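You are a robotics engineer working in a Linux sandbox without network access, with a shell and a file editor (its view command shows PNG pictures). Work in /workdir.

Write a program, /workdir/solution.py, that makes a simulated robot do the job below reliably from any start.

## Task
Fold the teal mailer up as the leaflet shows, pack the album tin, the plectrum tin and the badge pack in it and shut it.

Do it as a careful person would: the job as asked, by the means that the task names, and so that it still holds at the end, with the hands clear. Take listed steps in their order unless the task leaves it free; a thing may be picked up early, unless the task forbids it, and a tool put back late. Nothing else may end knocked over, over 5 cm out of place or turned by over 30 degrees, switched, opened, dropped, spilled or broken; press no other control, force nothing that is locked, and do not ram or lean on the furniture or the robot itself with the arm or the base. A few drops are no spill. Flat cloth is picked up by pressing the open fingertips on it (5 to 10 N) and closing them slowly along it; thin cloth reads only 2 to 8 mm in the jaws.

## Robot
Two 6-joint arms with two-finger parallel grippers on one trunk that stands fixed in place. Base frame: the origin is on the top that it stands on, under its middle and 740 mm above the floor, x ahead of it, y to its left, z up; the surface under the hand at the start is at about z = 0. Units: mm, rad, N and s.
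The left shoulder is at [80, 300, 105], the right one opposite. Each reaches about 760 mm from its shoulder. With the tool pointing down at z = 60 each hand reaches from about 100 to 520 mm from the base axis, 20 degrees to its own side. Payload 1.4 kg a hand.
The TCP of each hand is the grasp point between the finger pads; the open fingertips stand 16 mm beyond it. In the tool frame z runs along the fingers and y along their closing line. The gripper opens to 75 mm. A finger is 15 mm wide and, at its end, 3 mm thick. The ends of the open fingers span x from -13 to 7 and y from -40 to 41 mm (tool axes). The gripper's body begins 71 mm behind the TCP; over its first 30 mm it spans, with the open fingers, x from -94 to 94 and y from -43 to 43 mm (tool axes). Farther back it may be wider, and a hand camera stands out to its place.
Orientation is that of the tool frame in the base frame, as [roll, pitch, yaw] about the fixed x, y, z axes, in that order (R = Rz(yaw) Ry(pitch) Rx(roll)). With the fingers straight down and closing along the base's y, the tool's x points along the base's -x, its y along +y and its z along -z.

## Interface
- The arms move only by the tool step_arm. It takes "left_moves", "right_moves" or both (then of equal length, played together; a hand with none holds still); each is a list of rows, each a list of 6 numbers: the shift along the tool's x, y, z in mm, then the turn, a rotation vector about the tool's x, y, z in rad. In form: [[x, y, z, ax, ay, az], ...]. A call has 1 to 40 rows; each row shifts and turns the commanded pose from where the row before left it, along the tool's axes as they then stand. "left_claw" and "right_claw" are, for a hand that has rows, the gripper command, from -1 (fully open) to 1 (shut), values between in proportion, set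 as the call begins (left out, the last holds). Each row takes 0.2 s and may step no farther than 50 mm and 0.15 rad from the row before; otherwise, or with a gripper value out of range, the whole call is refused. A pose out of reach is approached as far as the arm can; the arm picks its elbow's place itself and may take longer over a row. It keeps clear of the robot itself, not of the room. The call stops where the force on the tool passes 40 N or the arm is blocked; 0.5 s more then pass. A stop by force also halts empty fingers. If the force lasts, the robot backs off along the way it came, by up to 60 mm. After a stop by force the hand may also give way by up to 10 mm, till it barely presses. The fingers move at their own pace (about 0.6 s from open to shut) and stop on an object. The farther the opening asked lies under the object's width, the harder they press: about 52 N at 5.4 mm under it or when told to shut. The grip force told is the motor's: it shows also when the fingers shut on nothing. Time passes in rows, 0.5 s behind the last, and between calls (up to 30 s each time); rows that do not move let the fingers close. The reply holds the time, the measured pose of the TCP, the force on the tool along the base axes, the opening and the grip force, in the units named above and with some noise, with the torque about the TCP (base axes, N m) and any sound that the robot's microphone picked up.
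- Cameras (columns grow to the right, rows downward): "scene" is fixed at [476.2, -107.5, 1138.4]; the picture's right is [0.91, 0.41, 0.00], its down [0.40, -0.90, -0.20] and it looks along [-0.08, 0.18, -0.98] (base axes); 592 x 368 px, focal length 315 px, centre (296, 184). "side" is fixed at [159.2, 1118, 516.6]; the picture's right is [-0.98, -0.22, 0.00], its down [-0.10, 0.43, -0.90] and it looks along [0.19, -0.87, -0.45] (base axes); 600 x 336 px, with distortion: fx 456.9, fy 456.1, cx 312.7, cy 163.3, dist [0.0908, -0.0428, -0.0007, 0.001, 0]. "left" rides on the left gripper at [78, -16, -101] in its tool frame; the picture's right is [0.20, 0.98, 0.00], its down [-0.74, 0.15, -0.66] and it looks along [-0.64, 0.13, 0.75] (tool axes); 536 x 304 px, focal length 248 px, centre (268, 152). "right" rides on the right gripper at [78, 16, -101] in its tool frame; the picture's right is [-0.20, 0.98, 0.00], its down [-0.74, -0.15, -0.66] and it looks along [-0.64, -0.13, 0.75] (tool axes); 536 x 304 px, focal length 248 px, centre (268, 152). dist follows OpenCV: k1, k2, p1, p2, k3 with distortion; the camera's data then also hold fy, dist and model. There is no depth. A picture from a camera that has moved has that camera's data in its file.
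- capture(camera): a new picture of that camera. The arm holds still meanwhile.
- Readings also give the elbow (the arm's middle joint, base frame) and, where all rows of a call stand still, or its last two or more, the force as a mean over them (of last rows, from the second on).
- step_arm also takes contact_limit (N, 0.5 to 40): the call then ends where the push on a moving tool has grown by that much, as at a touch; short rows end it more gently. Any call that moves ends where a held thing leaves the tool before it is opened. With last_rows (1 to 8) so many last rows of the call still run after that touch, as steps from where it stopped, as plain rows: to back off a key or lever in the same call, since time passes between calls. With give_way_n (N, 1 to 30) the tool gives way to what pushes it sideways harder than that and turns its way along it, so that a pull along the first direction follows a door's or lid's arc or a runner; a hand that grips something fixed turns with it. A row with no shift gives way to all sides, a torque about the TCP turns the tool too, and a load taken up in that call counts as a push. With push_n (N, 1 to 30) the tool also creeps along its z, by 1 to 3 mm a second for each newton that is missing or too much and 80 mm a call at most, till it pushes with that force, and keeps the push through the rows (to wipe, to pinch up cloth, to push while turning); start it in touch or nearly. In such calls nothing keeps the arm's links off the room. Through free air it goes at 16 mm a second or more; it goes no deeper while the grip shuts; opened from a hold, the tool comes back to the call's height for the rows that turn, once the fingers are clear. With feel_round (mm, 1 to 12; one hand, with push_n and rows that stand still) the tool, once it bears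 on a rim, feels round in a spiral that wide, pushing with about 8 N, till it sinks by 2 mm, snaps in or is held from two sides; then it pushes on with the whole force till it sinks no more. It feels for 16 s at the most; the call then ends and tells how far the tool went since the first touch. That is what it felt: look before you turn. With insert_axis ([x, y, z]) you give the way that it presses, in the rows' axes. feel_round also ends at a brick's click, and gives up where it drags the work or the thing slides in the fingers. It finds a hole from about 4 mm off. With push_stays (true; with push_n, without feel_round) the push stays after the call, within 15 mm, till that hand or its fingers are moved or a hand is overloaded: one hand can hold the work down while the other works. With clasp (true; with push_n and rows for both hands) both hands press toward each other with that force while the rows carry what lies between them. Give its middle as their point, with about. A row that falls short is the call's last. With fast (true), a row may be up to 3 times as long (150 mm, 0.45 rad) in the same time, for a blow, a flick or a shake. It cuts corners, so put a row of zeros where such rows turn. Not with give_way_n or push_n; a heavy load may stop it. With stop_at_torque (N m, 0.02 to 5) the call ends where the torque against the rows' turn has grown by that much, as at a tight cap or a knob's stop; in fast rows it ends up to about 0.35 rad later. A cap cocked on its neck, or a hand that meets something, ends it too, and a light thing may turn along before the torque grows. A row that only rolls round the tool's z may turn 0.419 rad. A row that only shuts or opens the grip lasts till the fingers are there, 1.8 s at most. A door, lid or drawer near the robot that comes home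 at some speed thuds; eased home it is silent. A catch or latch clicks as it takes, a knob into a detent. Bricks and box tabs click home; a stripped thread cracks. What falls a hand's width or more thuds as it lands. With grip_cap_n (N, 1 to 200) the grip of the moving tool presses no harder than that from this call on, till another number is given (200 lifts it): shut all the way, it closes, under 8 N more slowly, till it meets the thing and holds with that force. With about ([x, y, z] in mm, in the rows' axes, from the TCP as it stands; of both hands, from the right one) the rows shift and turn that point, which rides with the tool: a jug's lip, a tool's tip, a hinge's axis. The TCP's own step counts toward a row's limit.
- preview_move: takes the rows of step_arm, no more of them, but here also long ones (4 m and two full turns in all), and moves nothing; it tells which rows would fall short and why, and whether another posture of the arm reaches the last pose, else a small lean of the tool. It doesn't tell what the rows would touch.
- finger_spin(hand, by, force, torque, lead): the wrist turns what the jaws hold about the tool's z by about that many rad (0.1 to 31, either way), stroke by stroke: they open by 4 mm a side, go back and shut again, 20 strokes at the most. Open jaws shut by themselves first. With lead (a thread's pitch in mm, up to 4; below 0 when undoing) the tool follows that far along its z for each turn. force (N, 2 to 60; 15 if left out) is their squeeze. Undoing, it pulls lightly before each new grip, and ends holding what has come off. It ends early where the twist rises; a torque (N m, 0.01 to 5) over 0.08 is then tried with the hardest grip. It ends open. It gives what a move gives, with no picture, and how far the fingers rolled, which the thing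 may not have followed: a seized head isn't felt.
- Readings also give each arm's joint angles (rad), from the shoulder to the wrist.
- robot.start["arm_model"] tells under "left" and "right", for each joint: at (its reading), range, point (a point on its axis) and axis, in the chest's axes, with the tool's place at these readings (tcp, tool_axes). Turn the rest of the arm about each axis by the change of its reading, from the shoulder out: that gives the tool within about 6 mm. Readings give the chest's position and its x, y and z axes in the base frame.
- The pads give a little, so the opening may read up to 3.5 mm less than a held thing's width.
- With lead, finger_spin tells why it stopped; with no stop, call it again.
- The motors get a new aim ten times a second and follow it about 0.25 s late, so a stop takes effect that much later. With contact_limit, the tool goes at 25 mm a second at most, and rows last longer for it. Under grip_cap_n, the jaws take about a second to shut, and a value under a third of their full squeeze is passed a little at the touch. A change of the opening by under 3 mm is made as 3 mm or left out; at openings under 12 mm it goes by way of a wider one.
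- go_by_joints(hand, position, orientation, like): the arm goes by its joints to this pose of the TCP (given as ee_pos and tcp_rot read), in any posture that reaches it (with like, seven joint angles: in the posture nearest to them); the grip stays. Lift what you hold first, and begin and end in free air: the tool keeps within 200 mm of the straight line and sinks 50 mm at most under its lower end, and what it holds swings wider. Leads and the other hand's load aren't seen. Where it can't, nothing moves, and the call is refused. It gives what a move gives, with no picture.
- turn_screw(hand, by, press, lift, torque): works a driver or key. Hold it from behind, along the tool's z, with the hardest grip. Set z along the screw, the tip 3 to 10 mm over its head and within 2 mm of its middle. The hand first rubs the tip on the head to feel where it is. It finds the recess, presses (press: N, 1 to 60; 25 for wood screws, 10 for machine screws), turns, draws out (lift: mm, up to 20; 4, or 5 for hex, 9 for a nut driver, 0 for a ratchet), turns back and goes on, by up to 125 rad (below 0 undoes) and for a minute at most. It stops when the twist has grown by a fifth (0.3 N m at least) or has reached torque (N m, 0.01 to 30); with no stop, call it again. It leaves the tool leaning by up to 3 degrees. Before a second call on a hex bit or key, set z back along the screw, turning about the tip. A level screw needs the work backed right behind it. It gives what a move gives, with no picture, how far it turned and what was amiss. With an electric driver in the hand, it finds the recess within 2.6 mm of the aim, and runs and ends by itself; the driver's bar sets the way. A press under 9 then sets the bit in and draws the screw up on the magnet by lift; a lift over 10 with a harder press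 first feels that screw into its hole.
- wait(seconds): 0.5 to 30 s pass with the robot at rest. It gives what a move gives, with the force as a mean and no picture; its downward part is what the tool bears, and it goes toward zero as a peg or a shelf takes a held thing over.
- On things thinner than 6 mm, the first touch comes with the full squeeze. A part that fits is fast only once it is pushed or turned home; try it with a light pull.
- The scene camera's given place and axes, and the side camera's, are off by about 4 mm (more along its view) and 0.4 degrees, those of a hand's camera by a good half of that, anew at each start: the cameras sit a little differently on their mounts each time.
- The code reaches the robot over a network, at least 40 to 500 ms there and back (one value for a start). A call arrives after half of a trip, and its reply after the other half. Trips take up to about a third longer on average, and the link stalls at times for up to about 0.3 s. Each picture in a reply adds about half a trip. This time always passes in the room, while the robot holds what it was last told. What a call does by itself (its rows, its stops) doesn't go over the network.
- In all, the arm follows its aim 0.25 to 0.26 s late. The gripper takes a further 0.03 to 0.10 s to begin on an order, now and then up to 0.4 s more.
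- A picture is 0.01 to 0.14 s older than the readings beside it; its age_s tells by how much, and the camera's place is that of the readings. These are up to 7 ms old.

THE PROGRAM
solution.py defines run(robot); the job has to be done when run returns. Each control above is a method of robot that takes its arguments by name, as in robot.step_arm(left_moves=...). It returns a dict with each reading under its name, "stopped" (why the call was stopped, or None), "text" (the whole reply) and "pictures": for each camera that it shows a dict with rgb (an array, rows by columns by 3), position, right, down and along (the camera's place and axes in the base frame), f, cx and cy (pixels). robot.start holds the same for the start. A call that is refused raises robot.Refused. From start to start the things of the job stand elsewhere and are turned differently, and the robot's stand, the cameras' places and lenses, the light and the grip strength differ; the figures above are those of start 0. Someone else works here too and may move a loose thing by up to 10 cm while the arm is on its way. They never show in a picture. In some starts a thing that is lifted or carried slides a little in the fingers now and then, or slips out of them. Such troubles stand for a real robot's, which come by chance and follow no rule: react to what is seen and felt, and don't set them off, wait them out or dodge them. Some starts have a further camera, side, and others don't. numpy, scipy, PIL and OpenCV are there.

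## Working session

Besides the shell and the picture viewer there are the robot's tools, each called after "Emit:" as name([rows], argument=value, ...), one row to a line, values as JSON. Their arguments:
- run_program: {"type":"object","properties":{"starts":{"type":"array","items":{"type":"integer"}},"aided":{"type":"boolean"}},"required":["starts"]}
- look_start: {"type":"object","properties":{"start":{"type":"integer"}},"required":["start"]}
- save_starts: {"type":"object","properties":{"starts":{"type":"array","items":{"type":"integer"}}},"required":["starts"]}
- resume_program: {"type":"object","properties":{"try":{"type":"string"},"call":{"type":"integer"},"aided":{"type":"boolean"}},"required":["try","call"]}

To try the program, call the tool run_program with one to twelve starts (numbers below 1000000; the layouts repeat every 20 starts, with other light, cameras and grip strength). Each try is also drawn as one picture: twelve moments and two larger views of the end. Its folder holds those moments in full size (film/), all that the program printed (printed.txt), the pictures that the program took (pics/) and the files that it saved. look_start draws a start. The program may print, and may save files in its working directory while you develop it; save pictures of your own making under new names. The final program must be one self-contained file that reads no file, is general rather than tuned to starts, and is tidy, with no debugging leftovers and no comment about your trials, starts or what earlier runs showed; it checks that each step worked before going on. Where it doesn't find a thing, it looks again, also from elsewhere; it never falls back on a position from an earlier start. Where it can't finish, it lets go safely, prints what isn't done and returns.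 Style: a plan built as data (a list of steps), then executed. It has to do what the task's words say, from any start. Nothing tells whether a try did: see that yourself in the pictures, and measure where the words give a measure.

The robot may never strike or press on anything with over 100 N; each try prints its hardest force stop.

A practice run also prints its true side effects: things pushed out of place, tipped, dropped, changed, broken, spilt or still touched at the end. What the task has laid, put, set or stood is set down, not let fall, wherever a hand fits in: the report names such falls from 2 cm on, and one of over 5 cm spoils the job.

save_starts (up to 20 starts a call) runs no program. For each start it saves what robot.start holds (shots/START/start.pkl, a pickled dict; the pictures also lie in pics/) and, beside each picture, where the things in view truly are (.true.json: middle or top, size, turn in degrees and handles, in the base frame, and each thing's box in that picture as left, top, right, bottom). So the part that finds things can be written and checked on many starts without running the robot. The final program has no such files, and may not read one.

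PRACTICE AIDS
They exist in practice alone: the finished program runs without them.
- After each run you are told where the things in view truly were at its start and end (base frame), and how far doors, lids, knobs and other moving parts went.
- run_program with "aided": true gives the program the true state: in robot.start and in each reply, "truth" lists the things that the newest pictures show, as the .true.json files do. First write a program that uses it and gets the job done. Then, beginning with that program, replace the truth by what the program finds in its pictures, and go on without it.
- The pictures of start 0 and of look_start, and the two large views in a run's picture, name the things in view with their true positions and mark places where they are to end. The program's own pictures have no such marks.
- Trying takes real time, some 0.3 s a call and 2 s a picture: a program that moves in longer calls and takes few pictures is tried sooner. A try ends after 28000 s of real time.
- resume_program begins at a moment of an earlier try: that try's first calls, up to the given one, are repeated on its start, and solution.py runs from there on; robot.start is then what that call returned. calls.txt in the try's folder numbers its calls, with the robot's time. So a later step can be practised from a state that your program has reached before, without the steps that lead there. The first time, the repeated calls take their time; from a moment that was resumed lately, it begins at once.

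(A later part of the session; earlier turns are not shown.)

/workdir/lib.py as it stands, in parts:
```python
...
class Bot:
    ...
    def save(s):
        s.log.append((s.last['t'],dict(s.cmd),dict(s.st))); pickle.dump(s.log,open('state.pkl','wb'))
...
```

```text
truly, at the end (base frame, mm): teal mailer middle [315.0, -31.0, 2.0], turned -87.0 degrees; album tin middle [324.0, -33.0, 11.0], turned -177.0 degrees; teal mailer inside top [319.0, -31.0, 3.0], turned -87.0 degrees; plectrum tin middle [325.0, -38.0, 27.0], turned 4.0 degrees; badge pack middle [328.0, -34.0, 43.0], turned -175.0 degrees; teal mailer right wall top middle [320.0, -126.0, 75.0], turned to 81.1 degrees (shut 90.0, open 0.0); teal mailer right front ear middle [287.0, -128.0, 37.0], turned to 89.5 degrees (shut 90.0, open 0.0); teal mailer right outer wall middle [320.0, -130.0, 38.0], turned to 89.7 degrees (shut 90.0, open 0.0); teal mailer right inner wall middle [320.0, -123.0, 40.0], turned to 98.2 degrees (shut 90.0, open 0.0); teal mailer right lid wing middle [321.0, -119.0, 45.0], turned to 89.2 degrees (shut 90.0, open 0.0); teal mailer right back ear middle [352.0, -125.0, 36.0], turned to 89.5 degrees (shut 90.0, open 0.0); mailer leaflet middle [629.0, 505.0, 133.0], turned -90.0 degrees; teal mailer left wall top middle [310.0, 64.0, 75.0], turned to 81.2 degrees (shut 90.0, open 0.0); teal mailer left outer wall middle [310.0, 67.0, 38.0], turned to 89.7 degrees (shut 90.0, open 0.0); teal mailer left front ear middle [277.0, 62.0, 37.0], turned to 89.5 degrees (shut 90.0, open 0.0); teal mailer left inner wall middle [310.0, 60.0, 40.0], turned to 98.1 degrees (shut 90.0, open 0.0)
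truly, parts that move: teal mailer left inner wall turns from 90 (shut) to 0 (open) degrees: 0 at the start, -0.1 to 102.6 on the way, 98.1 at the end; teal mailer left back ear turns from 90 (shut) to 0 (open) degrees: 0 at the start, -36.4 to 160.5 on the way, 89.5 at the end; teal mailer left wall top turns from 90 (shut) to 0 (open) degrees: 0 at the start, 0 to 98.2 on the way, 81.2 at the end; teal mailer right inner wall turns from 90 (shut) to 0 (open) degrees: 0 at the start, 0 to 111.3 on the way, 98.2 at the end; teal mailer left outer wall turns from 90 (shut) to 0 (open) degrees: -0 at the start, -0.1 to 90.3 on the way, 89.7 at the end; teal mailer left lid wing turns from 90 (shut) to 0 (open) degrees: 0 at the start, -10.5 to 172 on the way, 103.2 at the end; teal mailer right wall top turns from 90 (shut) to 0 (open) degrees: 0 at the start, 0 to 98.2 on the way, 81.1 at the end; teal mailer right outer wall turns from 90 (shut) to 0 (open) degrees: -0 at the start, -0 to 90.3 on the way, 89.7 at the end
The mailer is folded, packed and shut.

start 86: the program ran to its end; ended at 862 s after 489 calls; force stops 1, the hardest at 40 N; side effects: none; picture: runs/070_start86/film.png
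truly, at the start (base frame, mm): teal mailer middle [372.0, 46.0, 2.0], turned 86.0 degrees; album tin middle [336.0, -316.0, 8.0], turned -13.0 degrees; teal mailer inside top [368.0, 46.0, 3.0], turned 86.0 degrees; plectrum tin middle [110.0, -139.0, 8.0], turned -116.0 degrees; badge pack middle [555.0, -98.0, 8.0], turned 98.0 degrees; teal mailer right inner wall middle [388.0, 260.0, 2.0], turned to 0.0 degrees (shut 90.0, open 0.0); teal mailer right wall top middle [385.0, 220.0, 2.0], turned to 0.0 degrees (shut 90.0, open 0.0); teal mailer right outer wall middle [382.0, 181.0, 2.0], turned to -0.0 degrees (shut 90.0, open 0.0); teal mailer left inner wall middle [355.0, -167.0, 2.0], turned to 0.0 degrees (shut 90.0, open 0.0); teal mailer right front ear middle [475.0, 160.0, 2.0], turned to -0.0 degrees (shut 90.0, open 0.0); teal mailer right back ear middle [287.0, 174.0, 2.0], turned to 0.0 degrees (shut 90.0, open 0.0); teal mailer left wall top middle [358.0, -128.0, 2.0], turned to 0.0 degrees (shut 90.0, open 0.0); teal mailer left outer wall middle [361.0, -88.0, 2.0], turned to -0.0 degrees (shut 90.0, open 0.0); teal mailer left front ear middle [456.0, -82.0, 2.0], turned to -0.0 degrees (shut 90.0, open 0.0); teal mailer right lid wing middle [192.0, 175.0, 2.0], turned to 0.0 degrees (shut 90.0, open 0.0); teal mailer left back ear middle [269.0, -68.0, 2.0], turned to 0.0 degrees (shut 90.0, open 0.0)
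truly, at the end (base frame, mm): teal mailer middle [336.0, -22.0, 2.0], turned -89.0 degrees; teal mailer inside top [340.0, -22.0, 3.0], turned -89.0 degrees; plectrum tin middle [345.0, -21.0, 27.0], turned -178.0 degrees; badge pack middle [345.0, -22.0, 43.0], turned -179.0 degrees; teal mailer right wall top middle [338.0, -117.0, 75.0], turned to 80.6 degrees (shut 90.0, open 0.0); teal mailer right front ear middle [305.0, -118.0, 37.0], turned to 89.5 degrees (shut 90.0, open 0.0); teal mailer right outer wall middle [338.0, -121.0, 38.0], turned to 89.7 degrees (shut 90.0, open 0.0); teal mailer right inner wall middle [338.0, -113.0, 40.0], turned to 98.7 degrees (shut 90.0, open 0.0); teal mailer right lid wing middle [340.0, -109.0, 45.0], turned to 89.2 degrees (shut 90.0, open 0.0); teal mailer right back ear middle [370.0, -117.0, 36.0], turned to 89.5 degrees (shut 90.0, open 0.0); mailer leaflet middle [629.0, 505.0, 133.0], turned -90.0 degrees; teal mailer left wall top middle [334.0, 73.0, 75.0], turned to 81.1 degrees (shut 90.0, open 0.0); teal mailer left front ear middle [301.0, 72.0, 37.0], turned to 89.5 degrees (shut 90.0, open 0.0); teal mailer left outer wall middle [334.0, 76.0, 38.0], turned to 89.7 degrees (shut 90.0, open 0.0); teal mailer left inner wall middle [334.0, 69.0, 40.0], turned to 98.3 degrees (shut 90.0, open 0.0); teal mailer left back ear middle [366.0, 74.0, 36.0], turned to 89.5 degrees (shut 90.0, open 0.0)
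truly, parts that move: teal mailer right inner wall turns from 90 (shut) to 0 (open) degrees: 0 at the start, 0 to 108.7 on the way, 98.7 at the end; teal mailer right wall top turns from 90 (shut) to 0 (open) degrees: 0 at the start, 0 to 98 on the way, 80.6 at the end; teal mailer right outer wall turns from 90 (shut) to 0 (open) degrees: -0 at the start, -0 to 90.3 on the way, 89.7 at the end; teal mailer left inner wall turns from 90 (shut) to 0 (open) degrees: 0 at the start, 0 to 103 on the way, 98.3 at the end; teal mailer right front ear turns from 90 (shut) to 0 (open) degrees: -0 at the start, -36.7 to 164.5 on the way, 89.5 at the end; teal mailer right back ear turns from 90 (shut) to 0 (open) degrees: 0 at the start, -41.6 to 172 on the way, 89.5 at the end; teal mailer left wall top turns from 90 (shut) to 0 (open) degrees: 0 at the start, 0 to 98.2 on the way, 81.1 at the end; teal mailer left outer wall turns from 90 (shut) to 0 (open) degrees: -0 at the start, -0.1 to 90.3 on the way, 89.7 at the end
The mailer is folded, packed and shut.

start 87: the program ran to its end; ended at 877 s after 490 calls; force stops 0; side effects: none; picture: runs/070_start87/film.png
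truly, at the start (base frame, mm): teal mailer middle [304.0, 211.0, 2.0], turned 156.0 degrees; album tin middle [331.0, -138.0, 8.0], turned -143.0 degrees; teal mailer inside top [302.0, 208.0, 3.0], turned 156.0 degrees; plectrum tin middle [627.0, -93.0, 8.0], turned 142.0 degrees; badge pack middle [508.0, -142.0, 8.0], turned 30.0 degrees; teal mailer front wall middle [343.0, 298.0, 2.0], turned to 0.0 degrees (shut 90.0, open 0.0); teal mailer left front ear middle [453.0, 247.0, 2.0], turned to -0.0 degrees (shut 90.0, open 0.0); teal mailer left outer wall middle [427.0, 156.0, 2.0], turned to -0.0 degrees (shut 90.0, open 0.0); teal mailer left wall top middle [463.0, 140.0, 2.0], turned to 0.0 degrees (shut 90.0, open 0.0); teal mailer right front ear middle [232.0, 347.0, 2.0], turned to -0.0 degrees (shut 90.0, open 0.0); teal mailer left inner wall middle [499.0, 124.0, 2.0], turned to 0.0 degrees (shut 90.0, open 0.0); teal mailer back wall middle [265.0, 124.0, 2.0], turned to -0.0 degrees (shut 90.0, open 0.0); teal mailer right outer wall middle [181.0, 266.0, 2.0], turned to -0.0 degrees (shut 90.0, open 0.0); teal mailer left back ear middle [376.0, 76.0, 2.0], turned to 0.0 degrees (shut 90.0, open 0.0); teal mailer right wall top middle [144.0, 283.0, 2.0], turned to 0.0 degrees (shut 90.0, open 0.0); teal mailer right back ear middle [155.0, 175.0, 2.0], turned to 0.0 degrees (shut 90.0, open 0.0)
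truly, at the end (base frame, mm): teal mailer middle [320.0, -17.0, 2.0], turned -91.0 degrees; album tin middle [328.0, -15.0, 11.0], turned 179.0 degrees; teal mailer inside top [324.0, -17.0, 3.0], turned -91.0 degrees; plectrum tin middle [328.0, -17.0, 27.0], turned 177.0 degrees; badge pack middle [329.0, -16.0, 43.0], turned -2.0 degrees; teal mailer right wall top middle [318.0, -112.0, 75.0], turned to 80.7 degrees (shut 90.0, open 0.0); teal mailer right outer wall middle [318.0, -115.0, 38.0], turned to 89.7 degrees (shut 90.0, open 0.0); teal mailer right front ear middle [285.0, -111.0, 37.0], turned to 89.5 degrees (shut 90.0, open 0.0); teal mailer right inner wall middle [318.0, -108.0, 40.0], turned to 98.7 degrees (shut 90.0, open 0.0); teal mailer right lid wing middle [320.0, -104.0, 45.0], turned to 89.2 degrees (shut 90.0, open 0.0); teal mailer right back ear middle [350.0, -113.0, 36.0], turned to 89.5 degrees (shut 90.0, open 0.0); mailer leaflet middle [629.0, 505.0, 133.0], turned -90.0 degrees; teal mailer left wall top middle [321.0, 78.0, 75.0], turned to 80.8 degrees (shut 90.0, open 0.0); teal mailer left front ear middle [289.0, 79.0, 37.0], turned to 89.5 degrees (shut 90.0, open 0.0); teal mailer left outer wall middle [322.0, 82.0, 38.0], turned to 89.7 degrees (shut 90.0, open 0.0); teal mailer left inner wall middle [321.0, 74.0, 40.0], turned to 98.5 degrees (shut 90.0, open 0.0)
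truly, parts that move: teal mailer front wall turns from 90 (shut) to 0 (open) degrees: 0 at the start, 0 to 150.3 on the way, 89.3 at the end; teal mailer left front ear turns from 90 (shut) to 0 (open) degrees: -0 at the start, -37.8 to 167.8 on the way, 89.5 at the end; teal mailer left outer wall turns from 90 (shut) to 0 (open) degrees: -0 at the start, -0.1 to 90.1 on the way, 89.7 at the end; teal mailer left wall top turns from 90 (shut) to 0 (open) degrees: 0 at the start, 0 to 98.3 on the way, 80.8 at the end; teal mailer right front ear turns from 90 (shut) to 0 (open) degrees: -0 at the start, -37.8 to 167.8 on the way, 89.5 at the end; teal mailer left inner wall turns from 90 (shut) to 0 (open) degrees: 0 at the start, 0 to 111.9 on the way, 98.5 at the end; teal mailer back wall turns from 90 (shut) to 0 (open) degrees: -0 at the start, -0.2 to 150.8 on the way, 91 at the end; teal mailer right outer wall turns from 90 (shut) to 0 (open) degrees: -0 at the start, -0 to 90.3 on the way, 89.7 at the end
The mailer is folded, packed and shut.

start 88: the program ran to its end; ended at 885 s after 455 calls; force stops 0; side effects: none; picture: runs/070_start88/film.png
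truly, at the start (base frame, mm): teal mailer middle [257.0, 158.0, 2.0], turned 8.0 degrees; album tin middle [126.0, -158.0, 8.0], turned 173.0 degrees; teal mailer inside top [257.0, 162.0, 3.0], turned 8.0 degrees; plectrum tin middle [274.0, -218.0, 8.0], turned 149.0 degrees; badge pack middle [250.0, -64.0, 8.0], turned -37.0 degrees; teal mailer right outer wall middle [391.0, 176.0, 2.0], turned to -0.0 degrees (shut 90.0, open 0.0); teal mailer right back ear middle [365.0, 267.0, 2.0], turned to 0.0 degrees (shut 90.0, open 0.0); teal mailer right wall top middle [431.0, 181.0, 2.0], turned to 0.0 degrees (shut 90.0, open 0.0); teal mailer right inner wall middle [470.0, 187.0, 2.0], turned to 0.0 degrees (shut 90.0, open 0.0); teal mailer right front ear middle [390.0, 81.0, 2.0], turned to -0.0 degrees (shut 90.0, open 0.0); teal mailer right lid wing middle [345.0, 361.0, 2.0], turned to 0.0 degrees (shut 90.0, open 0.0); teal mailer back wall middle [244.0, 252.0, 2.0], turned to -0.0 degrees (shut 90.0, open 0.0); teal mailer front wall middle [270.0, 63.0, 2.0], turned to 0.0 degrees (shut 90.0, open 0.0); teal mailer lid middle [232.0, 345.0, 2.0], turned to -0.0 degrees (shut 90.0, open 0.0); teal mailer left back ear middle [124.0, 235.0, 2.0], turned to 0.0 degrees (shut 90.0, open 0.0); teal mailer tuck flap middle [220.0, 435.0, 2.0], turned to -0.0 degrees (shut 90.0, open 0.0)
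truly, at the end (base frame, mm): teal mailer middle [323.0, -47.0, 2.0], turned -89.0 degrees; album tin middle [332.0, -50.0, 11.0], turned -178.0 degrees; plectrum tin middle [337.0, -48.0, 27.0], turned -178.0 degrees; badge pack middle [334.0, -50.0, 43.0], turned 2.0 degrees; mailer leaflet middle [488.0, 555.0, 133.0], turned -88.0 degrees; teal mailer right wall top middle [325.0, -142.0, 75.0], turned to 80.3 degrees (shut 90.0, open 0.0); teal mailer right front ear middle [292.0, -143.0, 37.0], turned to 89.5 degrees (shut 90.0, open 0.0); teal mailer right outer wall middle [325.0, -145.0, 38.0], turned to 89.7 degrees (shut 90.0, open 0.0); teal mailer right inner wall middle [325.0, -138.0, 40.0], turned to 99.0 degrees (shut 90.0, open 0.0); teal mailer right lid wing middle [327.0, -134.0, 45.0], turned to 89.2 degrees (shut 90.0, open 0.0); teal mailer right back ear middle [357.0, -141.0, 36.0], turned to 89.5 degrees (shut 90.0, open 0.0); teal mailer left wall top middle [320.0, 49.0, 75.0], turned to 80.3 degrees (shut 90.0, open 0.0); teal mailer lid middle [323.0, -47.0, 72.0], turned to 91.3 degrees (shut 90.0, open 0.0); teal mailer front wall middle [263.0, -48.0, 38.0], turned to 89.3 degrees (shut 90.0, open 0.0); teal mailer tuck flap middle [266.0, -48.0, 37.0], turned to 88.4 degrees (shut 90.0, open 0.0); teal mailer left outer wall middle [320.0, 52.0, 38.0], turned to 89.7 degrees (shut 90.0, open 0.0)
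truly, parts that move: teal mailer right outer wall turns from 90 (shut) to 0 (open) degrees: -0 at the start, -0 to 90.1 on the way, 89.7 at the end; teal mailer right back ear turns from 90 (shut) to 0 (open) degrees: 0 at the start, -64.2 to 171.9 on the way, 89.5 at the end; teal mailer right wall top turns from 90 (shut) to 0 (open) degrees: 0 at the start, -0.1 to 96.9 on the way, 80.3 at the end; teal mailer right inner wall turns from 90 (shut) to 0 (open) degrees: 0 at the start, 0 to 107.9 on the way, 99 at the end; teal mailer right front ear turns from 90 (shut) to 0 (open) degrees: -0 at the start, -34.9 to 164.6 on the way, 89.5 at the end; teal mailer right lid wing turns from 90 (shut) to 0 (open) degrees: 0 at the start, 0 to 105.4 on the way, 89.2 at the end; teal mailer back wall turns from 90 (shut) to 0 (open) degrees: -0 at the start, -0 to 159 on the way, 91 at the end; teal mailer front wall turns from 90 (shut) to 0 (open) degrees: 0 at the start, 0 to 149.6 on the way, 89.3 at the end
The mailer is folded, packed and shut.

start 89: the program ran to its end; ended at 818 s after 466 calls; force stops 0; side effects: none; picture: runs/070_start89/film.png
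truly, at the start (base frame, mm): teal mailer middle [393.0, 31.0, 2.0], turned -4.0 degrees; album tin middle [478.0, -208.0, 8.0], turned 162.0 degrees; teal mailer inside top [393.0, 35.0, 3.0], turned -4.0 degrees; plectrum tin middle [409.0, -322.0, 8.0], turned 169.0 degrees; badge pack middle [220.0, -146.0, 8.0], turned 78.0 degrees; teal mailer tuck flap middle [410.0, 310.0, 2.0], turned to -0.0 degrees (shut 90.0, open 0.0); teal mailer lid middle [404.0, 220.0, 2.0], turned to -0.0 degrees (shut 90.0, open 0.0); teal mailer left lid wing middle [290.0, 227.0, 2.0], turned to 0.0 degrees (shut 90.0, open 0.0); teal mailer right lid wing middle [518.0, 213.0, 2.0], turned to 0.0 degrees (shut 90.0, open 0.0); teal mailer back wall middle [399.0, 127.0, 2.0], turned to -0.0 degrees (shut 90.0, open 0.0); teal mailer left back ear middle [277.0, 133.0, 2.0], turned to 0.0 degrees (shut 90.0, open 0.0); teal mailer right back ear middle [520.0, 118.0, 2.0], turned to 0.0 degrees (shut 90.0, open 0.0); teal mailer front wall middle [387.0, -64.0, 2.0], turned to 0.0 degrees (shut 90.0, open 0.0); teal mailer right front ear middle [508.0, -70.0, 2.0], turned to -0.0 degrees (shut 90.0, open 0.0); teal mailer left front ear middle [266.0, -55.0, 2.0], turned to -0.0 degrees (shut 90.0, open 0.0); mailer leaflet middle [629.0, 505.0, 133.0], turned -90.0 degrees
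truly, at the end (base frame, mm): teal mailer middle [334.0, -34.0, 2.0], turned -87.0 degrees; album tin middle [342.0, -35.0, 11.0], turned -178.0 degrees; teal mailer inside top [338.0, -34.0, 3.0], turned -87.0 degrees; plectrum tin middle [345.0, -34.0, 27.0], turned -178.0 degrees; badge pack middle [346.0, -35.0, 43.0], turned 4.0 degrees; teal mailer right wall top middle [339.0, -129.0, 75.0], turned to 80.1 degrees (shut 90.0, open 0.0); teal mailer right front ear middle [306.0, -130.0, 37.0], turned to 89.5 degrees (shut 90.0, open 0.0); teal mailer right outer wall middle [339.0, -132.0, 38.0], turned to 89.7 degrees (shut 90.0, open 0.0); teal mailer right inner wall middle [339.0, -125.0, 40.0], turned to 99.3 degrees (shut 90.0, open 0.0); teal mailer right lid wing middle [340.0, -121.0, 45.0], turned to 89.2 degrees (shut 90.0, open 0.0); teal mailer right back ear middle [371.0, -127.0, 36.0], turned to 89.5 degrees (shut 90.0, open 0.0); mailer leaflet middle [629.0, 505.0, 133.0], turned -90.0 degrees; teal mailer left wall top middle [330.0, 61.0, 75.0], turned to 80.3 degrees (shut 90.0, open 0.0); teal mailer left outer wall middle [330.0, 64.0, 38.0], turned to 89.7 degrees (shut 90.0, open 0.0); teal mailer left front ear middle [297.0, 60.0, 37.0], turned to 89.5 degrees (shut 90.0, open 0.0); teal mailer left inner wall middle [330.0, 57.0, 40.0], turned to 99.0 degrees (shut 90.0, open 0.0)
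truly, parts that move: teal mailer tuck flap turns from 90 (shut) to 0 (open) degrees: -0 at the start, -0 to 118 on the way, 88.4 at the end; teal mailer lid turns from 90 (shut) to 0 (open) degrees: -0 at the start, -10.3 to 91.3 on the way, 91.3 at the end; teal mailer left lid wing turns from 90 (shut) to 0 (open) degrees: 0 at the start, -6.5 to 172 on the way, 103.2 at the end; teal mailer right lid wing turns from 90 (shut) to 0 (open) degrees: 0 at the start, 0 to 114 on the way, 89.2 at the end; teal mailer back wall turns from 90 (shut) to 0 (open) degrees: -0 at the start, -0.1 to 156.2 on the way, 91 at the end; teal mailer left back ear turns from 90 (shut) to 0 (open) degrees: 0 at the start, -55.1 to 171 on the way, 89.5 at the end; teal mailer right back ear turns from 90 (shut) to 0 (open) degrees: 0 at the start, -55.1 to 171.9 on the way, 89.5 at the end; teal mailer front wall turns from 90 (shut) to 0 (open) degrees: 0 at the start, 0 to 152.7 on the way, 89.3 at the end
The mailer is folded, packed and shut.

start 90: the program ran to its end; ended at 799 s after 454 calls; force stops 0; side effects: none; picture: runs/070_start90/film.png
truly, at the start (base frame, mm): teal mailer middle [328.0, 80.0, 2.0], turned 20.0 degrees; album tin middle [518.0, -331.0, 8.0], turned 165.0 degrees; teal mailer inside top [327.0, 84.0, 3.0], turned 20.0 degrees; plectrum tin middle [285.0, -162.0, 8.0], turned 111.0 degrees; badge pack middle [577.0, -73.0, 8.0], turned 48.0 degrees; teal mailer right lid wing middle [372.0, 297.0, 2.0], turned to 0.0 degrees (shut 90.0, open 0.0); teal mailer right back ear middle [411.0, 209.0, 2.0], turned to 0.0 degrees (shut 90.0, open 0.0); teal mailer lid middle [265.0, 258.0, 2.0], turned to -0.0 degrees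 (shut 90.0, open 0.0); teal mailer back wall middle [296.0, 170.0, 2.0], turned to -0.0 degrees (shut 90.0, open 0.0); teal mailer tuck flap middle [234.0, 343.0, 2.0], turned to -0.0 degrees (shut 90.0, open 0.0); teal mailer right outer wall middle [455.0, 125.0, 2.0], turned to -0.0 degrees (shut 90.0, open 0.0); teal mailer right wall top middle [493.0, 139.0, 2.0], turned to 0.0 degrees (shut 90.0, open 0.0); teal mailer right inner wall middle [530.0, 152.0, 2.0], turned to 0.0 degrees (shut 90.0, open 0.0); mailer leaflet middle [629.0, 455.0, 133.0], turned -90.0 degrees; teal mailer left lid wing middle [157.0, 220.0, 2.0], turned to 0.0 degrees (shut 90.0, open 0.0); teal mailer left back ear middle [182.0, 128.0, 2.0], turned to 0.0 degrees (shut 90.0, open 0.0)
truly, at the end (base frame, mm): teal mailer middle [341.0, -25.0, 2.0], turned -89.0 degrees; album tin middle [349.0, -25.0, 11.0], turned -179.0 degrees; teal mailer inside top [345.0, -24.0, 3.0], turned -89.0 degrees; plectrum tin middle [348.0, -26.0, 27.0], turned 2.0 degrees; badge pack middle [341.0, -27.0, 43.0], turned 1.0 degrees; teal mailer right wall top middle [343.0, -120.0, 75.0], turned to 81.2 degrees (shut 90.0, open 0.0); teal mailer right front ear middle [310.0, -120.0, 37.0], turned to 89.5 degrees (shut 90.0, open 0.0); teal mailer right outer wall middle [343.0, -123.0, 38.0], turned to 89.7 degrees (shut 90.0, open 0.0); teal mailer right inner wall middle [343.0, -116.0, 40.0], turned to 98.2 degrees (shut 90.0, open 0.0); teal mailer right lid wing middle [344.0, -112.0, 45.0], turned to 89.2 degrees (shut 90.0, open 0.0); mailer leaflet middle [629.0, 455.0, 133.0], turned -90.0 degrees; teal mailer right back ear middle [375.0, -119.0, 36.0], turned to 89.5 degrees (shut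 90.0, open 0.0); bench video light middle [296.0, 760.0, 257.0], turned 54.0 degrees; teal mailer left wall top middle [340.0, 71.0, 75.0], turned to 79.9 degrees (shut 90.0, open 0.0); teal mailer left front ear middle [307.0, 70.0, 37.0], turned to 89.5 degrees (shut 90.0, open 0.0); teal mailer left outer wall middle [340.0, 74.0, 38.0], turned to 89.7 degrees (shut 90.0, open 0.0)
truly, parts that move: teal mailer right lid wing turns from 90 (shut) to 0 (open) degrees: 0 at the start, 0 to 109.8 on the way, 89.2 at the end; teal mailer right back ear turns from 90 (shut) to 0 (open) degrees: 0 at the start, -47 to 171.8 on the way, 89.5 at the end; teal mailer lid turns from 90 (shut) to 0 (open) degrees: -0 at the start, -3.2 to 91.3 on the way, 91.3 at the end; teal mailer back wall turns from 90 (shut) to 0 (open) degrees: -0 at the start, -0 to 154 on the way, 91 at the end; teal mailer tuck flap turns from 90 (shut) to 0 (open) degrees: -0 at the start, -0 to 120.9 on the way, 88.4 at the end; teal mailer right outer wall turns from 90 (shut) to 0 (open) degrees: -0 at the start, -0 to 90.3 on the way, 89.7 at the end; teal mailer right wall top turns from 90 (shut) to 0 (open) degrees: 0 at the start, 0 to 96.6 on the way, 81.2 at the end; teal mailer right inner wall turns from 90 (shut) to 0 (open) degrees: 0 at the start, 0 to 103.4 on the way, 98.2 at the end
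Trying to lay the things aside: stopped in row 19 (right hand): the held thing left the tool; the commanded pose is now the measured one.
The mailer is folded, packed and shut.

start 91: the program ran to its end; ended at 925 s after 519 calls; force stops 0; side effects: none; picture: runs/070_start91/film.png
truly, at the start (base frame, mm): teal mailer middle [382.0, 129.0, 2.0], turned 132.0 degrees; album tin middle [376.0, -341.0, 8.0], turned -127.0 degrees; teal mailer inside top [379.0, 127.0, 3.0], turned 132.0 degrees; plectrum tin middle [421.0, -141.0, 8.0], turned -82.0 degrees; badge pack middle [574.0, -215.0, 8.0], turned 76.0 degrees; teal mailer right front ear middle [372.0, 282.0, 2.0], turned to -0.0 degrees (shut 90.0, open 0.0); teal mailer front wall middle [453.0, 193.0, 2.0], turned to 0.0 degrees (shut 90.0, open 0.0); teal mailer right outer wall middle [293.0, 230.0, 2.0], turned to -0.0 degrees (shut 90.0, open 0.0); teal mailer right wall top middle [266.0, 260.0, 2.0], turned to 0.0 degrees (shut 90.0, open 0.0); teal mailer right inner wall middle [240.0, 289.0, 2.0], turned to 0.0 degrees (shut 90.0, open 0.0); teal mailer right back ear middle [231.0, 157.0, 2.0], turned to 0.0 degrees (shut 90.0, open 0.0); teal mailer left lid wing middle [317.0, -82.0, 2.0], turned to 0.0 degrees (shut 90.0, open 0.0); teal mailer left front ear middle [533.0, 101.0, 2.0], turned to -0.0 degrees (shut 90.0, open 0.0); teal mailer back wall middle [311.0, 66.0, 2.0], turned to -0.0 degrees (shut 90.0, open 0.0); mailer leaflet middle [629.0, 455.0, 133.0], turned -90.0 degrees; teal mailer left back ear middle [393.0, -24.0, 2.0], turned to 0.0 degrees (shut 90.0, open 0.0)
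truly, at the end (base frame, mm): teal mailer middle [325.0, -26.0, 2.0], turned -87.0 degrees; album tin middle [333.0, -30.0, 11.0], turned -176.0 degrees; teal mailer inside top [329.0, -25.0, 3.0], turned -87.0 degrees; plectrum tin middle [336.0, -32.0, 27.0], turned -174.0 degrees; badge pack middle [334.0, -30.0, 43.0], turned 4.0 degrees; teal mailer right wall top middle [330.0, -121.0, 75.0], turned to 80.6 degrees (shut 90.0, open 0.0); teal mailer right front ear middle [298.0, -123.0, 37.0], turned to 89.5 degrees (shut 90.0, open 0.0); teal mailer right outer wall middle [331.0, -124.0, 38.0], turned to 89.7 degrees (shut 90.0, open 0.0); teal mailer right inner wall middle [330.0, -117.0, 40.0], turned to 98.8 degrees (shut 90.0, open 0.0); teal mailer right lid wing middle [332.0, -113.0, 45.0], turned to 89.2 degrees (shut 90.0, open 0.0); teal mailer right back ear middle [362.0, -119.0, 36.0], turned to 89.5 degrees (shut 90.0, open 0.0); bench video light middle [296.0, 760.0, 257.0], turned 54.0 degrees; mailer leaflet middle [629.0, 455.0, 133.0], turned -90.0 degrees; teal mailer left wall top middle [319.0, 69.0, 75.0], turned to 80.2 degrees (shut 90.0, open 0.0); teal mailer left outer wall middle [319.0, 73.0, 38.0], turned to 89.7 degrees (shut 90.0, open 0.0); teal mailer left front ear middle [286.0, 67.0, 37.0], turned to 89.5 degrees (shut 90.0, open 0.0)
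truly, parts that move: teal mailer right front ear turns from 90 (shut) to 0 (open) degrees: -0 at the start, -37.2 to 166.2 on the way, 89.5 at the end; teal mailer front wall turns from 90 (shut) to 0 (open) degrees: 0 at the start, 0 to 150.1 on the way, 89.3 at the end; teal mailer right outer wall turns from 90 (shut) to 0 (open) degrees: -0 at the start, -0.1 to 90.3 on the way, 89.7 at the end; teal mailer right wall top turns from 90 (shut) to 0 (open) degrees: 0 at the start, 0 to 97 on the way, 80.6 at the end; teal mailer right inner wall turns from 90 (shut) to 0 (open) degrees: 0 at the start, -0.1 to 109.5 on the way, 98.8 at the end; teal mailer right back ear turns from 90 (shut) to 0 (open) degrees: 0 at the start, -32.2 to 172 on the way, 89.5 at the end; teal mailer left lid wing turns from 90 (shut) to 0 (open) degrees: 0 at the start, -5.8 to 172 on the way, 103.2 at the end; teal mailer left front ear turns from 90 (shut) to 0 (open) degrees: -0 at the start, -37.2 to 163.2 on the way, 89.5 at the end
The mailer is folded, packed and shut.
```

View /workdir/runs/070_start84/film.png

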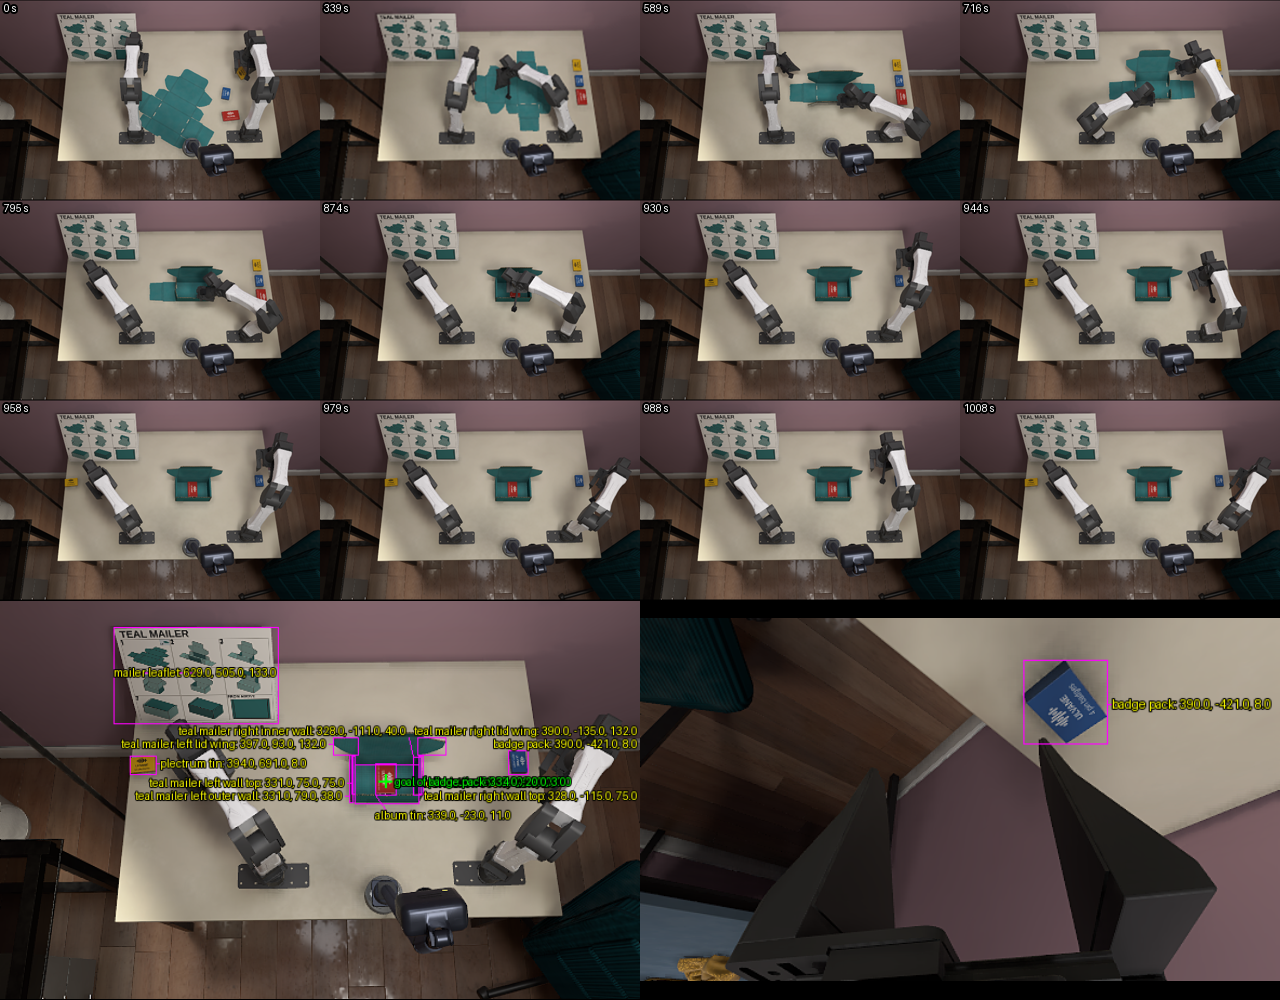

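```bash
cd /workdir; ls runs/070_start84 runs/070_start84/film; ls runs/070_start84/pics | tail -60; tail -70 runs/070_start84/calls.txt | cut -c1-220
```

```text
runs/070_start84:
calls.txt
film
film.png
pics
printed.txt
solution.py

runs/070_start84/film:
00_0s.png
01_339s.png
02_589s.png
03_716s.png
04_795s.png
05_874s.png
06_930s.png
07_944s.png
08_958s.png
09_979s.png
10_988s.png
11_1008s.png
500_right.json
500_right.png
501_scene.json
501_scene.png
502_scene.json
502_scene.png
504_right.json
504_right.png
505_scene.json
505_scene.png
507_right.json
507_right.png
508_scene.json
508_scene.png
510_right.json
510_right.png
511_scene.json
511_scene.png
513_right.json
513_right.png
514_scene.json
514_scene.png
516_right.json
516_right.png
517_scene.json
517_scene.png
519_right.json
519_right.png
520_scene.json
520_scene.png
525_right.json
525_right.png
526_scene.json
526_scene.png
527_scene.json
527_scene.png
529_right.json
529_right.png
530_scene.json
530_scene.png
532_right.json
532_right.png
533_scene.json
533_scene.png
535_right.json
535_right.png
536_scene.json
536_scene.png
538_right.json
538_right.png
539_scene.json
539_scene.png
541_right.json
541_right.png
542_scene.json
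542_scene.png
544_right.json
544_right.png
545_scene.json
545_scene.png
456 929.8 s capture
457 930.3 s capture
458 932.4 s step_arm
459 932.7 s capture
460 933.2 s capture
461 935.5 s step_arm
462 935.9 s capture
463 936.3 s capture
464 939.6 s step_arm
465 939.9 s capture
466 940.4 s capture
467 943.4 s step_arm
468 943.7 s capture
469 944.1 s capture
470 945.4 s step_arm
471 948.1 s step_arm
472 949.2 s step_arm
473 950.5 s step_arm
474 950.9 s capture
475 951.3 s capture
476 951.8 s capture
477 954.0 s step_arm
478 954.2 s capture
479 954.7 s capture
480 957.0 s step_arm
481 957.3 s capture
482 957.7 s capture
483 959.9 s step_arm
484 960.2 s capture
485 960.7 s capture
486 962.8 s step_arm
487 963.1 s capture
488 963.5 s capture
489 966.9 s step_arm
490 967.2 s capture
491 967.7 s capture
492 970.6 s step_arm
493 970.9 s capture
494 971.4 s capture
495 972.7 s step_arm
496 975.3 s step_arm
497 976.5 s step_arm
498 977.7 s step_arm
499 978.1 s capture
500 978.6 s capture
501 979.1 s capture
502 981.4 s step_arm
503 981.7 s capture
504 982.2 s capture
505 984.5 s step_arm
506 984.9 s capture
507 985.3 s capture
508 987.6 s step_arm
509 987.8 s capture
510 988.3 s capture
511 990.5 s step_arm
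512 990.8 s capture
513 991.2 s capture
514 994.6 s step_arm
515 995.0 s capture
516 995.4 s capture
517 998.4 s step_arm
518 998.7 s capture
519 999.1 s capture
520 1000.5 s step_arm
521 1003.2 s step_arm
522 1004.4 s step_arm
523 1005.6 s step_arm
524 1006.9 s step_arm
525 1008.1 s step_arm
```

```bash
cd /workdir; sed -n 410,456p runs/070_start84/calls.txt | tr '\n' ';'; echo; ls runs/070_start84/pics | grep png | awk -F_ '$1>=425 && $1<=478' | tr '\n' ' '; cat runs/070_start84/printed.txt; cat src/c_view.py | sed -n '/^KINDS/,$p' | head -150
```

```text
410 841.6 s step_arm;411 843.4 s step_arm;412 845.1 s step_arm;413 845.4 s capture;414 845.9 s capture;415 847.9 s step_arm;416 849.7 s step_arm;417 850.0 s capture;418 850.4 s capture;419 850.9 s capture;420 851.4 s capture;421 855.5 s step_arm;422 855.8 s capture;423 858.4 s step_arm;424 860.0 s step_arm;425 861.5 s step_arm;426 867.4 s step_arm;427 873.5 s step_arm;428 873.8 s capture;429 874.3 s capture;430 878.0 s step_arm;431 879.6 s step_arm;432 882.3 s step_arm;433 882.6 s capture;434 883.0 s capture;435 883.6 s capture;436 884.0 s capture;437 893.6 s step_arm;438 895.5 s step_arm;439 895.8 s capture;440 898.4 s step_arm;441 900.4 s step_arm;442 901.9 s step_arm;443 911.2 s step_arm;444 912.4 s step_arm;445 919.4 s step_arm;446 920.4 s go_by_joints;447 921.7 s step_arm;448 922.9 s step_arm;449 923.2 s capture;450 923.6 s capture;451 924.2 s capture;452 926.4 s step_arm;453 926.7 s capture;454 927.2 s capture;455 929.5 s step_arm;456 929.8 s capture;
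439_left.png 440_scene.png 443_right.png 444_scene.png 445_scene.png 446_scene.png 448_right.png 454_right.png 455_scene.png 459_right.png 460_scene.png 461_scene.png 462_scene.png 465_right.png 475_right.png 476_scene.png 477_scene.png Trying to pack the plectrum tin: stopped in row 38 (right hand): the held thing left the tool; the commanded pose is now the measured one.
Trying to pack the plectrum tin: the plectrum tin is not to be seen.
Trying to pack the plectrum tin: the plectrum tin is not to be seen.
Trying to pack the plectrum tin: the plectrum tin is not to be seen.
Not done: pack the plectrum tin; pack the badge pack; fold the left wing; fold the right wing; tuck the flap in; shut the lid
KINDS = {'album tin': Kind(95, 56, 0, 14, .5), 'plectrum tin': Kind(75, 48, 44, 14, .58),
         'badge pack': Kind(70, 45, 214, 16, .36)}
TABLE = (vec(-40, -530), vec(740, 450))


class Item:
    def __init__(self, name, centre, yaw):
        self.name, self.kind, self.centre, self.yaw = name, KINDS[name], vec(*centre), yaw

    def slab(self):
        length, width = self.kind.length / 2, self.kind.width / 2
        return Slab(rect(-length, length, -width, width), THICK), rz(self.yaw), self.centre

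    def corners(self):
        signs = np.array([(x, y, z) for x in (-.5, .5) for y in (-.5, .5) for z in (-.5, .5)])
        return signs * (self.kind.length, self.kind.width, THICK) @ rz(self.yaw).T + self.centre


def spot(view, name, rests_at=0, paleness=1):
    """The thing as this view shows it, lying flat at that height, or None. Glare may make it paler."""
    kind = KINDS[name]
    hue, saturation, value = cv2.split(cv2.cvtColor(cv2.blur(view.rgb, (2, 2), anchor=(0, 0)).astype(np.float32) / 255,
                                                    cv2.COLOR_RGB2HSV))
    mask = (np.abs(wrap(hue - kind.hue)) < kind.spread) & (saturation > kind.saturation / paleness)
    mask &= value > (.1 if paleness == 1 else .4)
    lettering = 2 * int(np.clip(18 * view.f / view.place[2], 3, 7)) + 1
    mask = cv2.morphologyEx(mask.astype(np.uint8), cv2.MORPH_CLOSE, np.ones((lettering, lettering)))
    found = []
    for blob in cv2.findContours(mask, cv2.RETR_EXTERNAL, cv2.CHAIN_APPROX_SIMPLE)[0]:
        hull = cv2.convexHull(blob)[:, 0]
        flat = view.on_plane(hull + .5, rests_at + THICK * .7)[:, :2].astype(np.float32)
        middle, (along, across), yaw = cv2.minAreaRect(flat)
        if .4 < along * across / (kind.length * kind.width) < 2.2 and ((TABLE[0] < middle) & (middle < TABLE[1])).all():
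            shape = cv2.fillConvexPoly(np.zeros_like(mask), hull, 1)
            if mask[shape > 0].mean() > .6:
                found += [fit_item(view, shape, name, vec(*middle, yaw + turn), rests_at) for turn in (0, 90)]
    overlap, item = max(found, key=lambda pair: pair[0], default=(0, None))
    if overlap > (.72 if paleness == 1 else .8):
        return item
    return spot(view, name, rests_at, 1.7) if paleness == 1 else None


def fit_item(view, shape, name, guess, rests_at):
    """Lays the thing's silhouette on a coloured shape, and tells what share of the two is common."""
    evidence = view.evidence(shape > 0)
    evidence[(evidence < 0) & (cv2.dilate(shape, np.ones((3, 3))) > 0)] = -.3

    def item(pose):
        return Item(name, (*pose[:2], rests_at + THICK / 2), pose[2])

    def picture(pose):
        hull = view.outline(item(pose).corners()) - .5
        hull += (hull.mean(0) - hull) * .5 / np.abs(hull - hull.mean(0)).max(0)
        return evidence[cv2.fillConvexPoly(np.zeros_like(shape), (hull * 8).round().astype(np.int32), 1, shift=3) > 0]
    pose, score = guess, picture(guess).sum()
    for step in (6, 6, 4, 3, 2, 2, 1, 1):
        for change in np.vstack([np.eye(3), -np.eye(3)]) * step:
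            trial = picture(pose + change).sum()
            if trial > score:
                pose, score = pose + change, trial
    under = picture(pose)
    unseen = (under == 0).sum() + 2 * max(cv2.contourArea(view.outline(item(pose).corners())) - len(under), 0)
    return (under > 0).sum() / (shape.sum() - under[under < 0].sum() + .3 * unseen), item(pose)
```

```bash
cd /workdir; python - <<'E'
from PIL import Image, ImageDraw
d='runs/070_start84/pics/'
names=['461_scene','462_scene','465_right','475_right','476_scene','477_scene']
W=Image.new('RGB',(592*3,368*2))
for i,n in enumerate(names):
    im=Image.open(d+n+'.png').convert('RGB'); ImageDraw.Draw(im).text((4,4),n,fill='yellow'); W.paste(im,(592*(i%3),368*(i//3)))
W.save('tmp/v.png')
E
cat runs/070_start84/pics/465_right.json | head -40; grep -c . runs/070_start84/calls.txt; grep -H 'left the tool' runs/06[5-9]*/printed.txt runs/06[5-9]*/log.txt runs/070*/printed.txt | cut -c1-200 | grep -v ':[0-9]* !!' | head -40
```

```text
{"position": [312.1, -408.4, 160.7], "right": [0.145, 0.9865, 0.0758], "down": [0.3957, -0.1282, 0.9094], "along": [0.9069, -0.1019, -0.4089], "f": 248.3, "cx": 268.0, "cy": 152.0, "age_s": 0.085}525
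runs/065_start65/printed.txt:Trying to lay the things aside: stopped in row 5 (right hand): the held thing left the tool; the commanded pose is now the measured one.
runs/066_start61/log.txt:449 bend_tuck  r[25,-8,124] e[-0,2,4] F[1,-1,0] w45.8/4 T=114 stopped in row 2 (right hand): the held thing left the tool; the commanded pose is now the measured one
runs/066_start61/log.txt:451 bend_tuck  r[25,-5,125] e[-0,1,6] F[1,0,0] w38.1/3 T=124 @341,-16,0,-85 stopped in row 2 (right hand): the held thing left the tool; the commanded pose is now the measured
runs/066_start72/log.txt:479 bend_tuck  r[24,-7,125] e[-1,0,7] F[1,0,-0] w37.3/3 T=122 stops so far: 1, the hardest at 40 N stopped in row 2 (right hand): the held thing left the tool; the commanded p
runs/066_start76/log.txt:411 bend_tuck  r[27,-5,122] e[2,2,4] F[2,-1,1] w37.4/4 T=128 stopped in row 2 (right hand): the held thing left the tool; the commanded pose is now the measured one
runs/066_start77/log.txt:426 bend_tuck  r[26,-8,123] e[1,1,3] F[1,-1,0] w45.3/3 T=118 stopped in row 2 (right hand): the held thing left the tool; the commanded pose is now the measured one
runs/066_start77/log.txt:428 bend_tuck  r[26,-5,122] e[1,2,3] F[0,-0,1] w39.7/1 T=128 stopped in row 2 (right hand): the held thing left the tool; the commanded pose is now the measured one
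runs/066_start77/log.txt:429 bend_tuck  r[26,-4,122] e[1,2,3] F[1,0,1] w39.0/2  stopped in row 1 (right hand): the held thing left the tool; the commanded pose is now the measured one
runs/068_start214/log.txt:376 latch  l[-95,-11,29] e[-0,1,-3] F[1,0,1] w9.0/49 lW=79 lI=102 @325,-26,2,-91 stopped in row 5 (left hand): the held thing left the tool; the commanded pose is now the mea
runs/069_start221/log.txt:440 bend_tuck  r[25,-7,128] e[0,-0,9] F[-0,-1,0] w37.8/3 T=120 stopped in row 2 (right hand): the held thing left the tool; the commanded pose is now the measured one
runs/069_start224/log.txt:474 bend_tuck  r[28,-7,123] e[3,0,6] F[1,1,1] w39.4/2 T=122 stops so far: 1, the hardest at 40 N stopped in row 2 (right hand): the held thing left the tool; the commanded po
runs/069_start225/log.txt:462 bend_tuck  r[29,-7,124] e[4,0,6] F[-0,-0,1] w39.4/2 T=122 @324,-24,0,-85 stopped in row 2 (right hand): the held thing left the tool; the commanded pose is now the measur
runs/069_start230/log.txt:399 bend_tuck  r[27,-5,123] e[2,1,5] F[-0,-0,1] w39.8/1 T=123 @333,-23,0,-86 stopped in row 2 (right hand): the held thing left the tool; the commanded pose is now the measur
runs/069_start232/log.txt:450 bend_tuck  r[25,-8,123] e[0,2,4] F[-2,5,3] w44.2/4 T=120 stopped in row 2 (right hand): the held thing left the tool; the commanded pose is now the measured one
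runs/069_start238/log.txt:499 bend_tuck  r[27,-6,125] e[2,1,6] F[2,-2,2] w39.8/1 T=122 stops so far: 1, the hardest at 40 N stopped in row 2 (right hand): the held thing left the tool; the commanded p
runs/070_start84/printed.txt:Trying to pack the plectrum tin: stopped in row 38 (right hand): the held thing left the tool; the commanded pose is now the measured one.
runs/070_start90/printed.txt:Trying to lay the things aside: stopped in row 19 (right hand): the held thing left the tool; the commanded pose is now the measured one.
```

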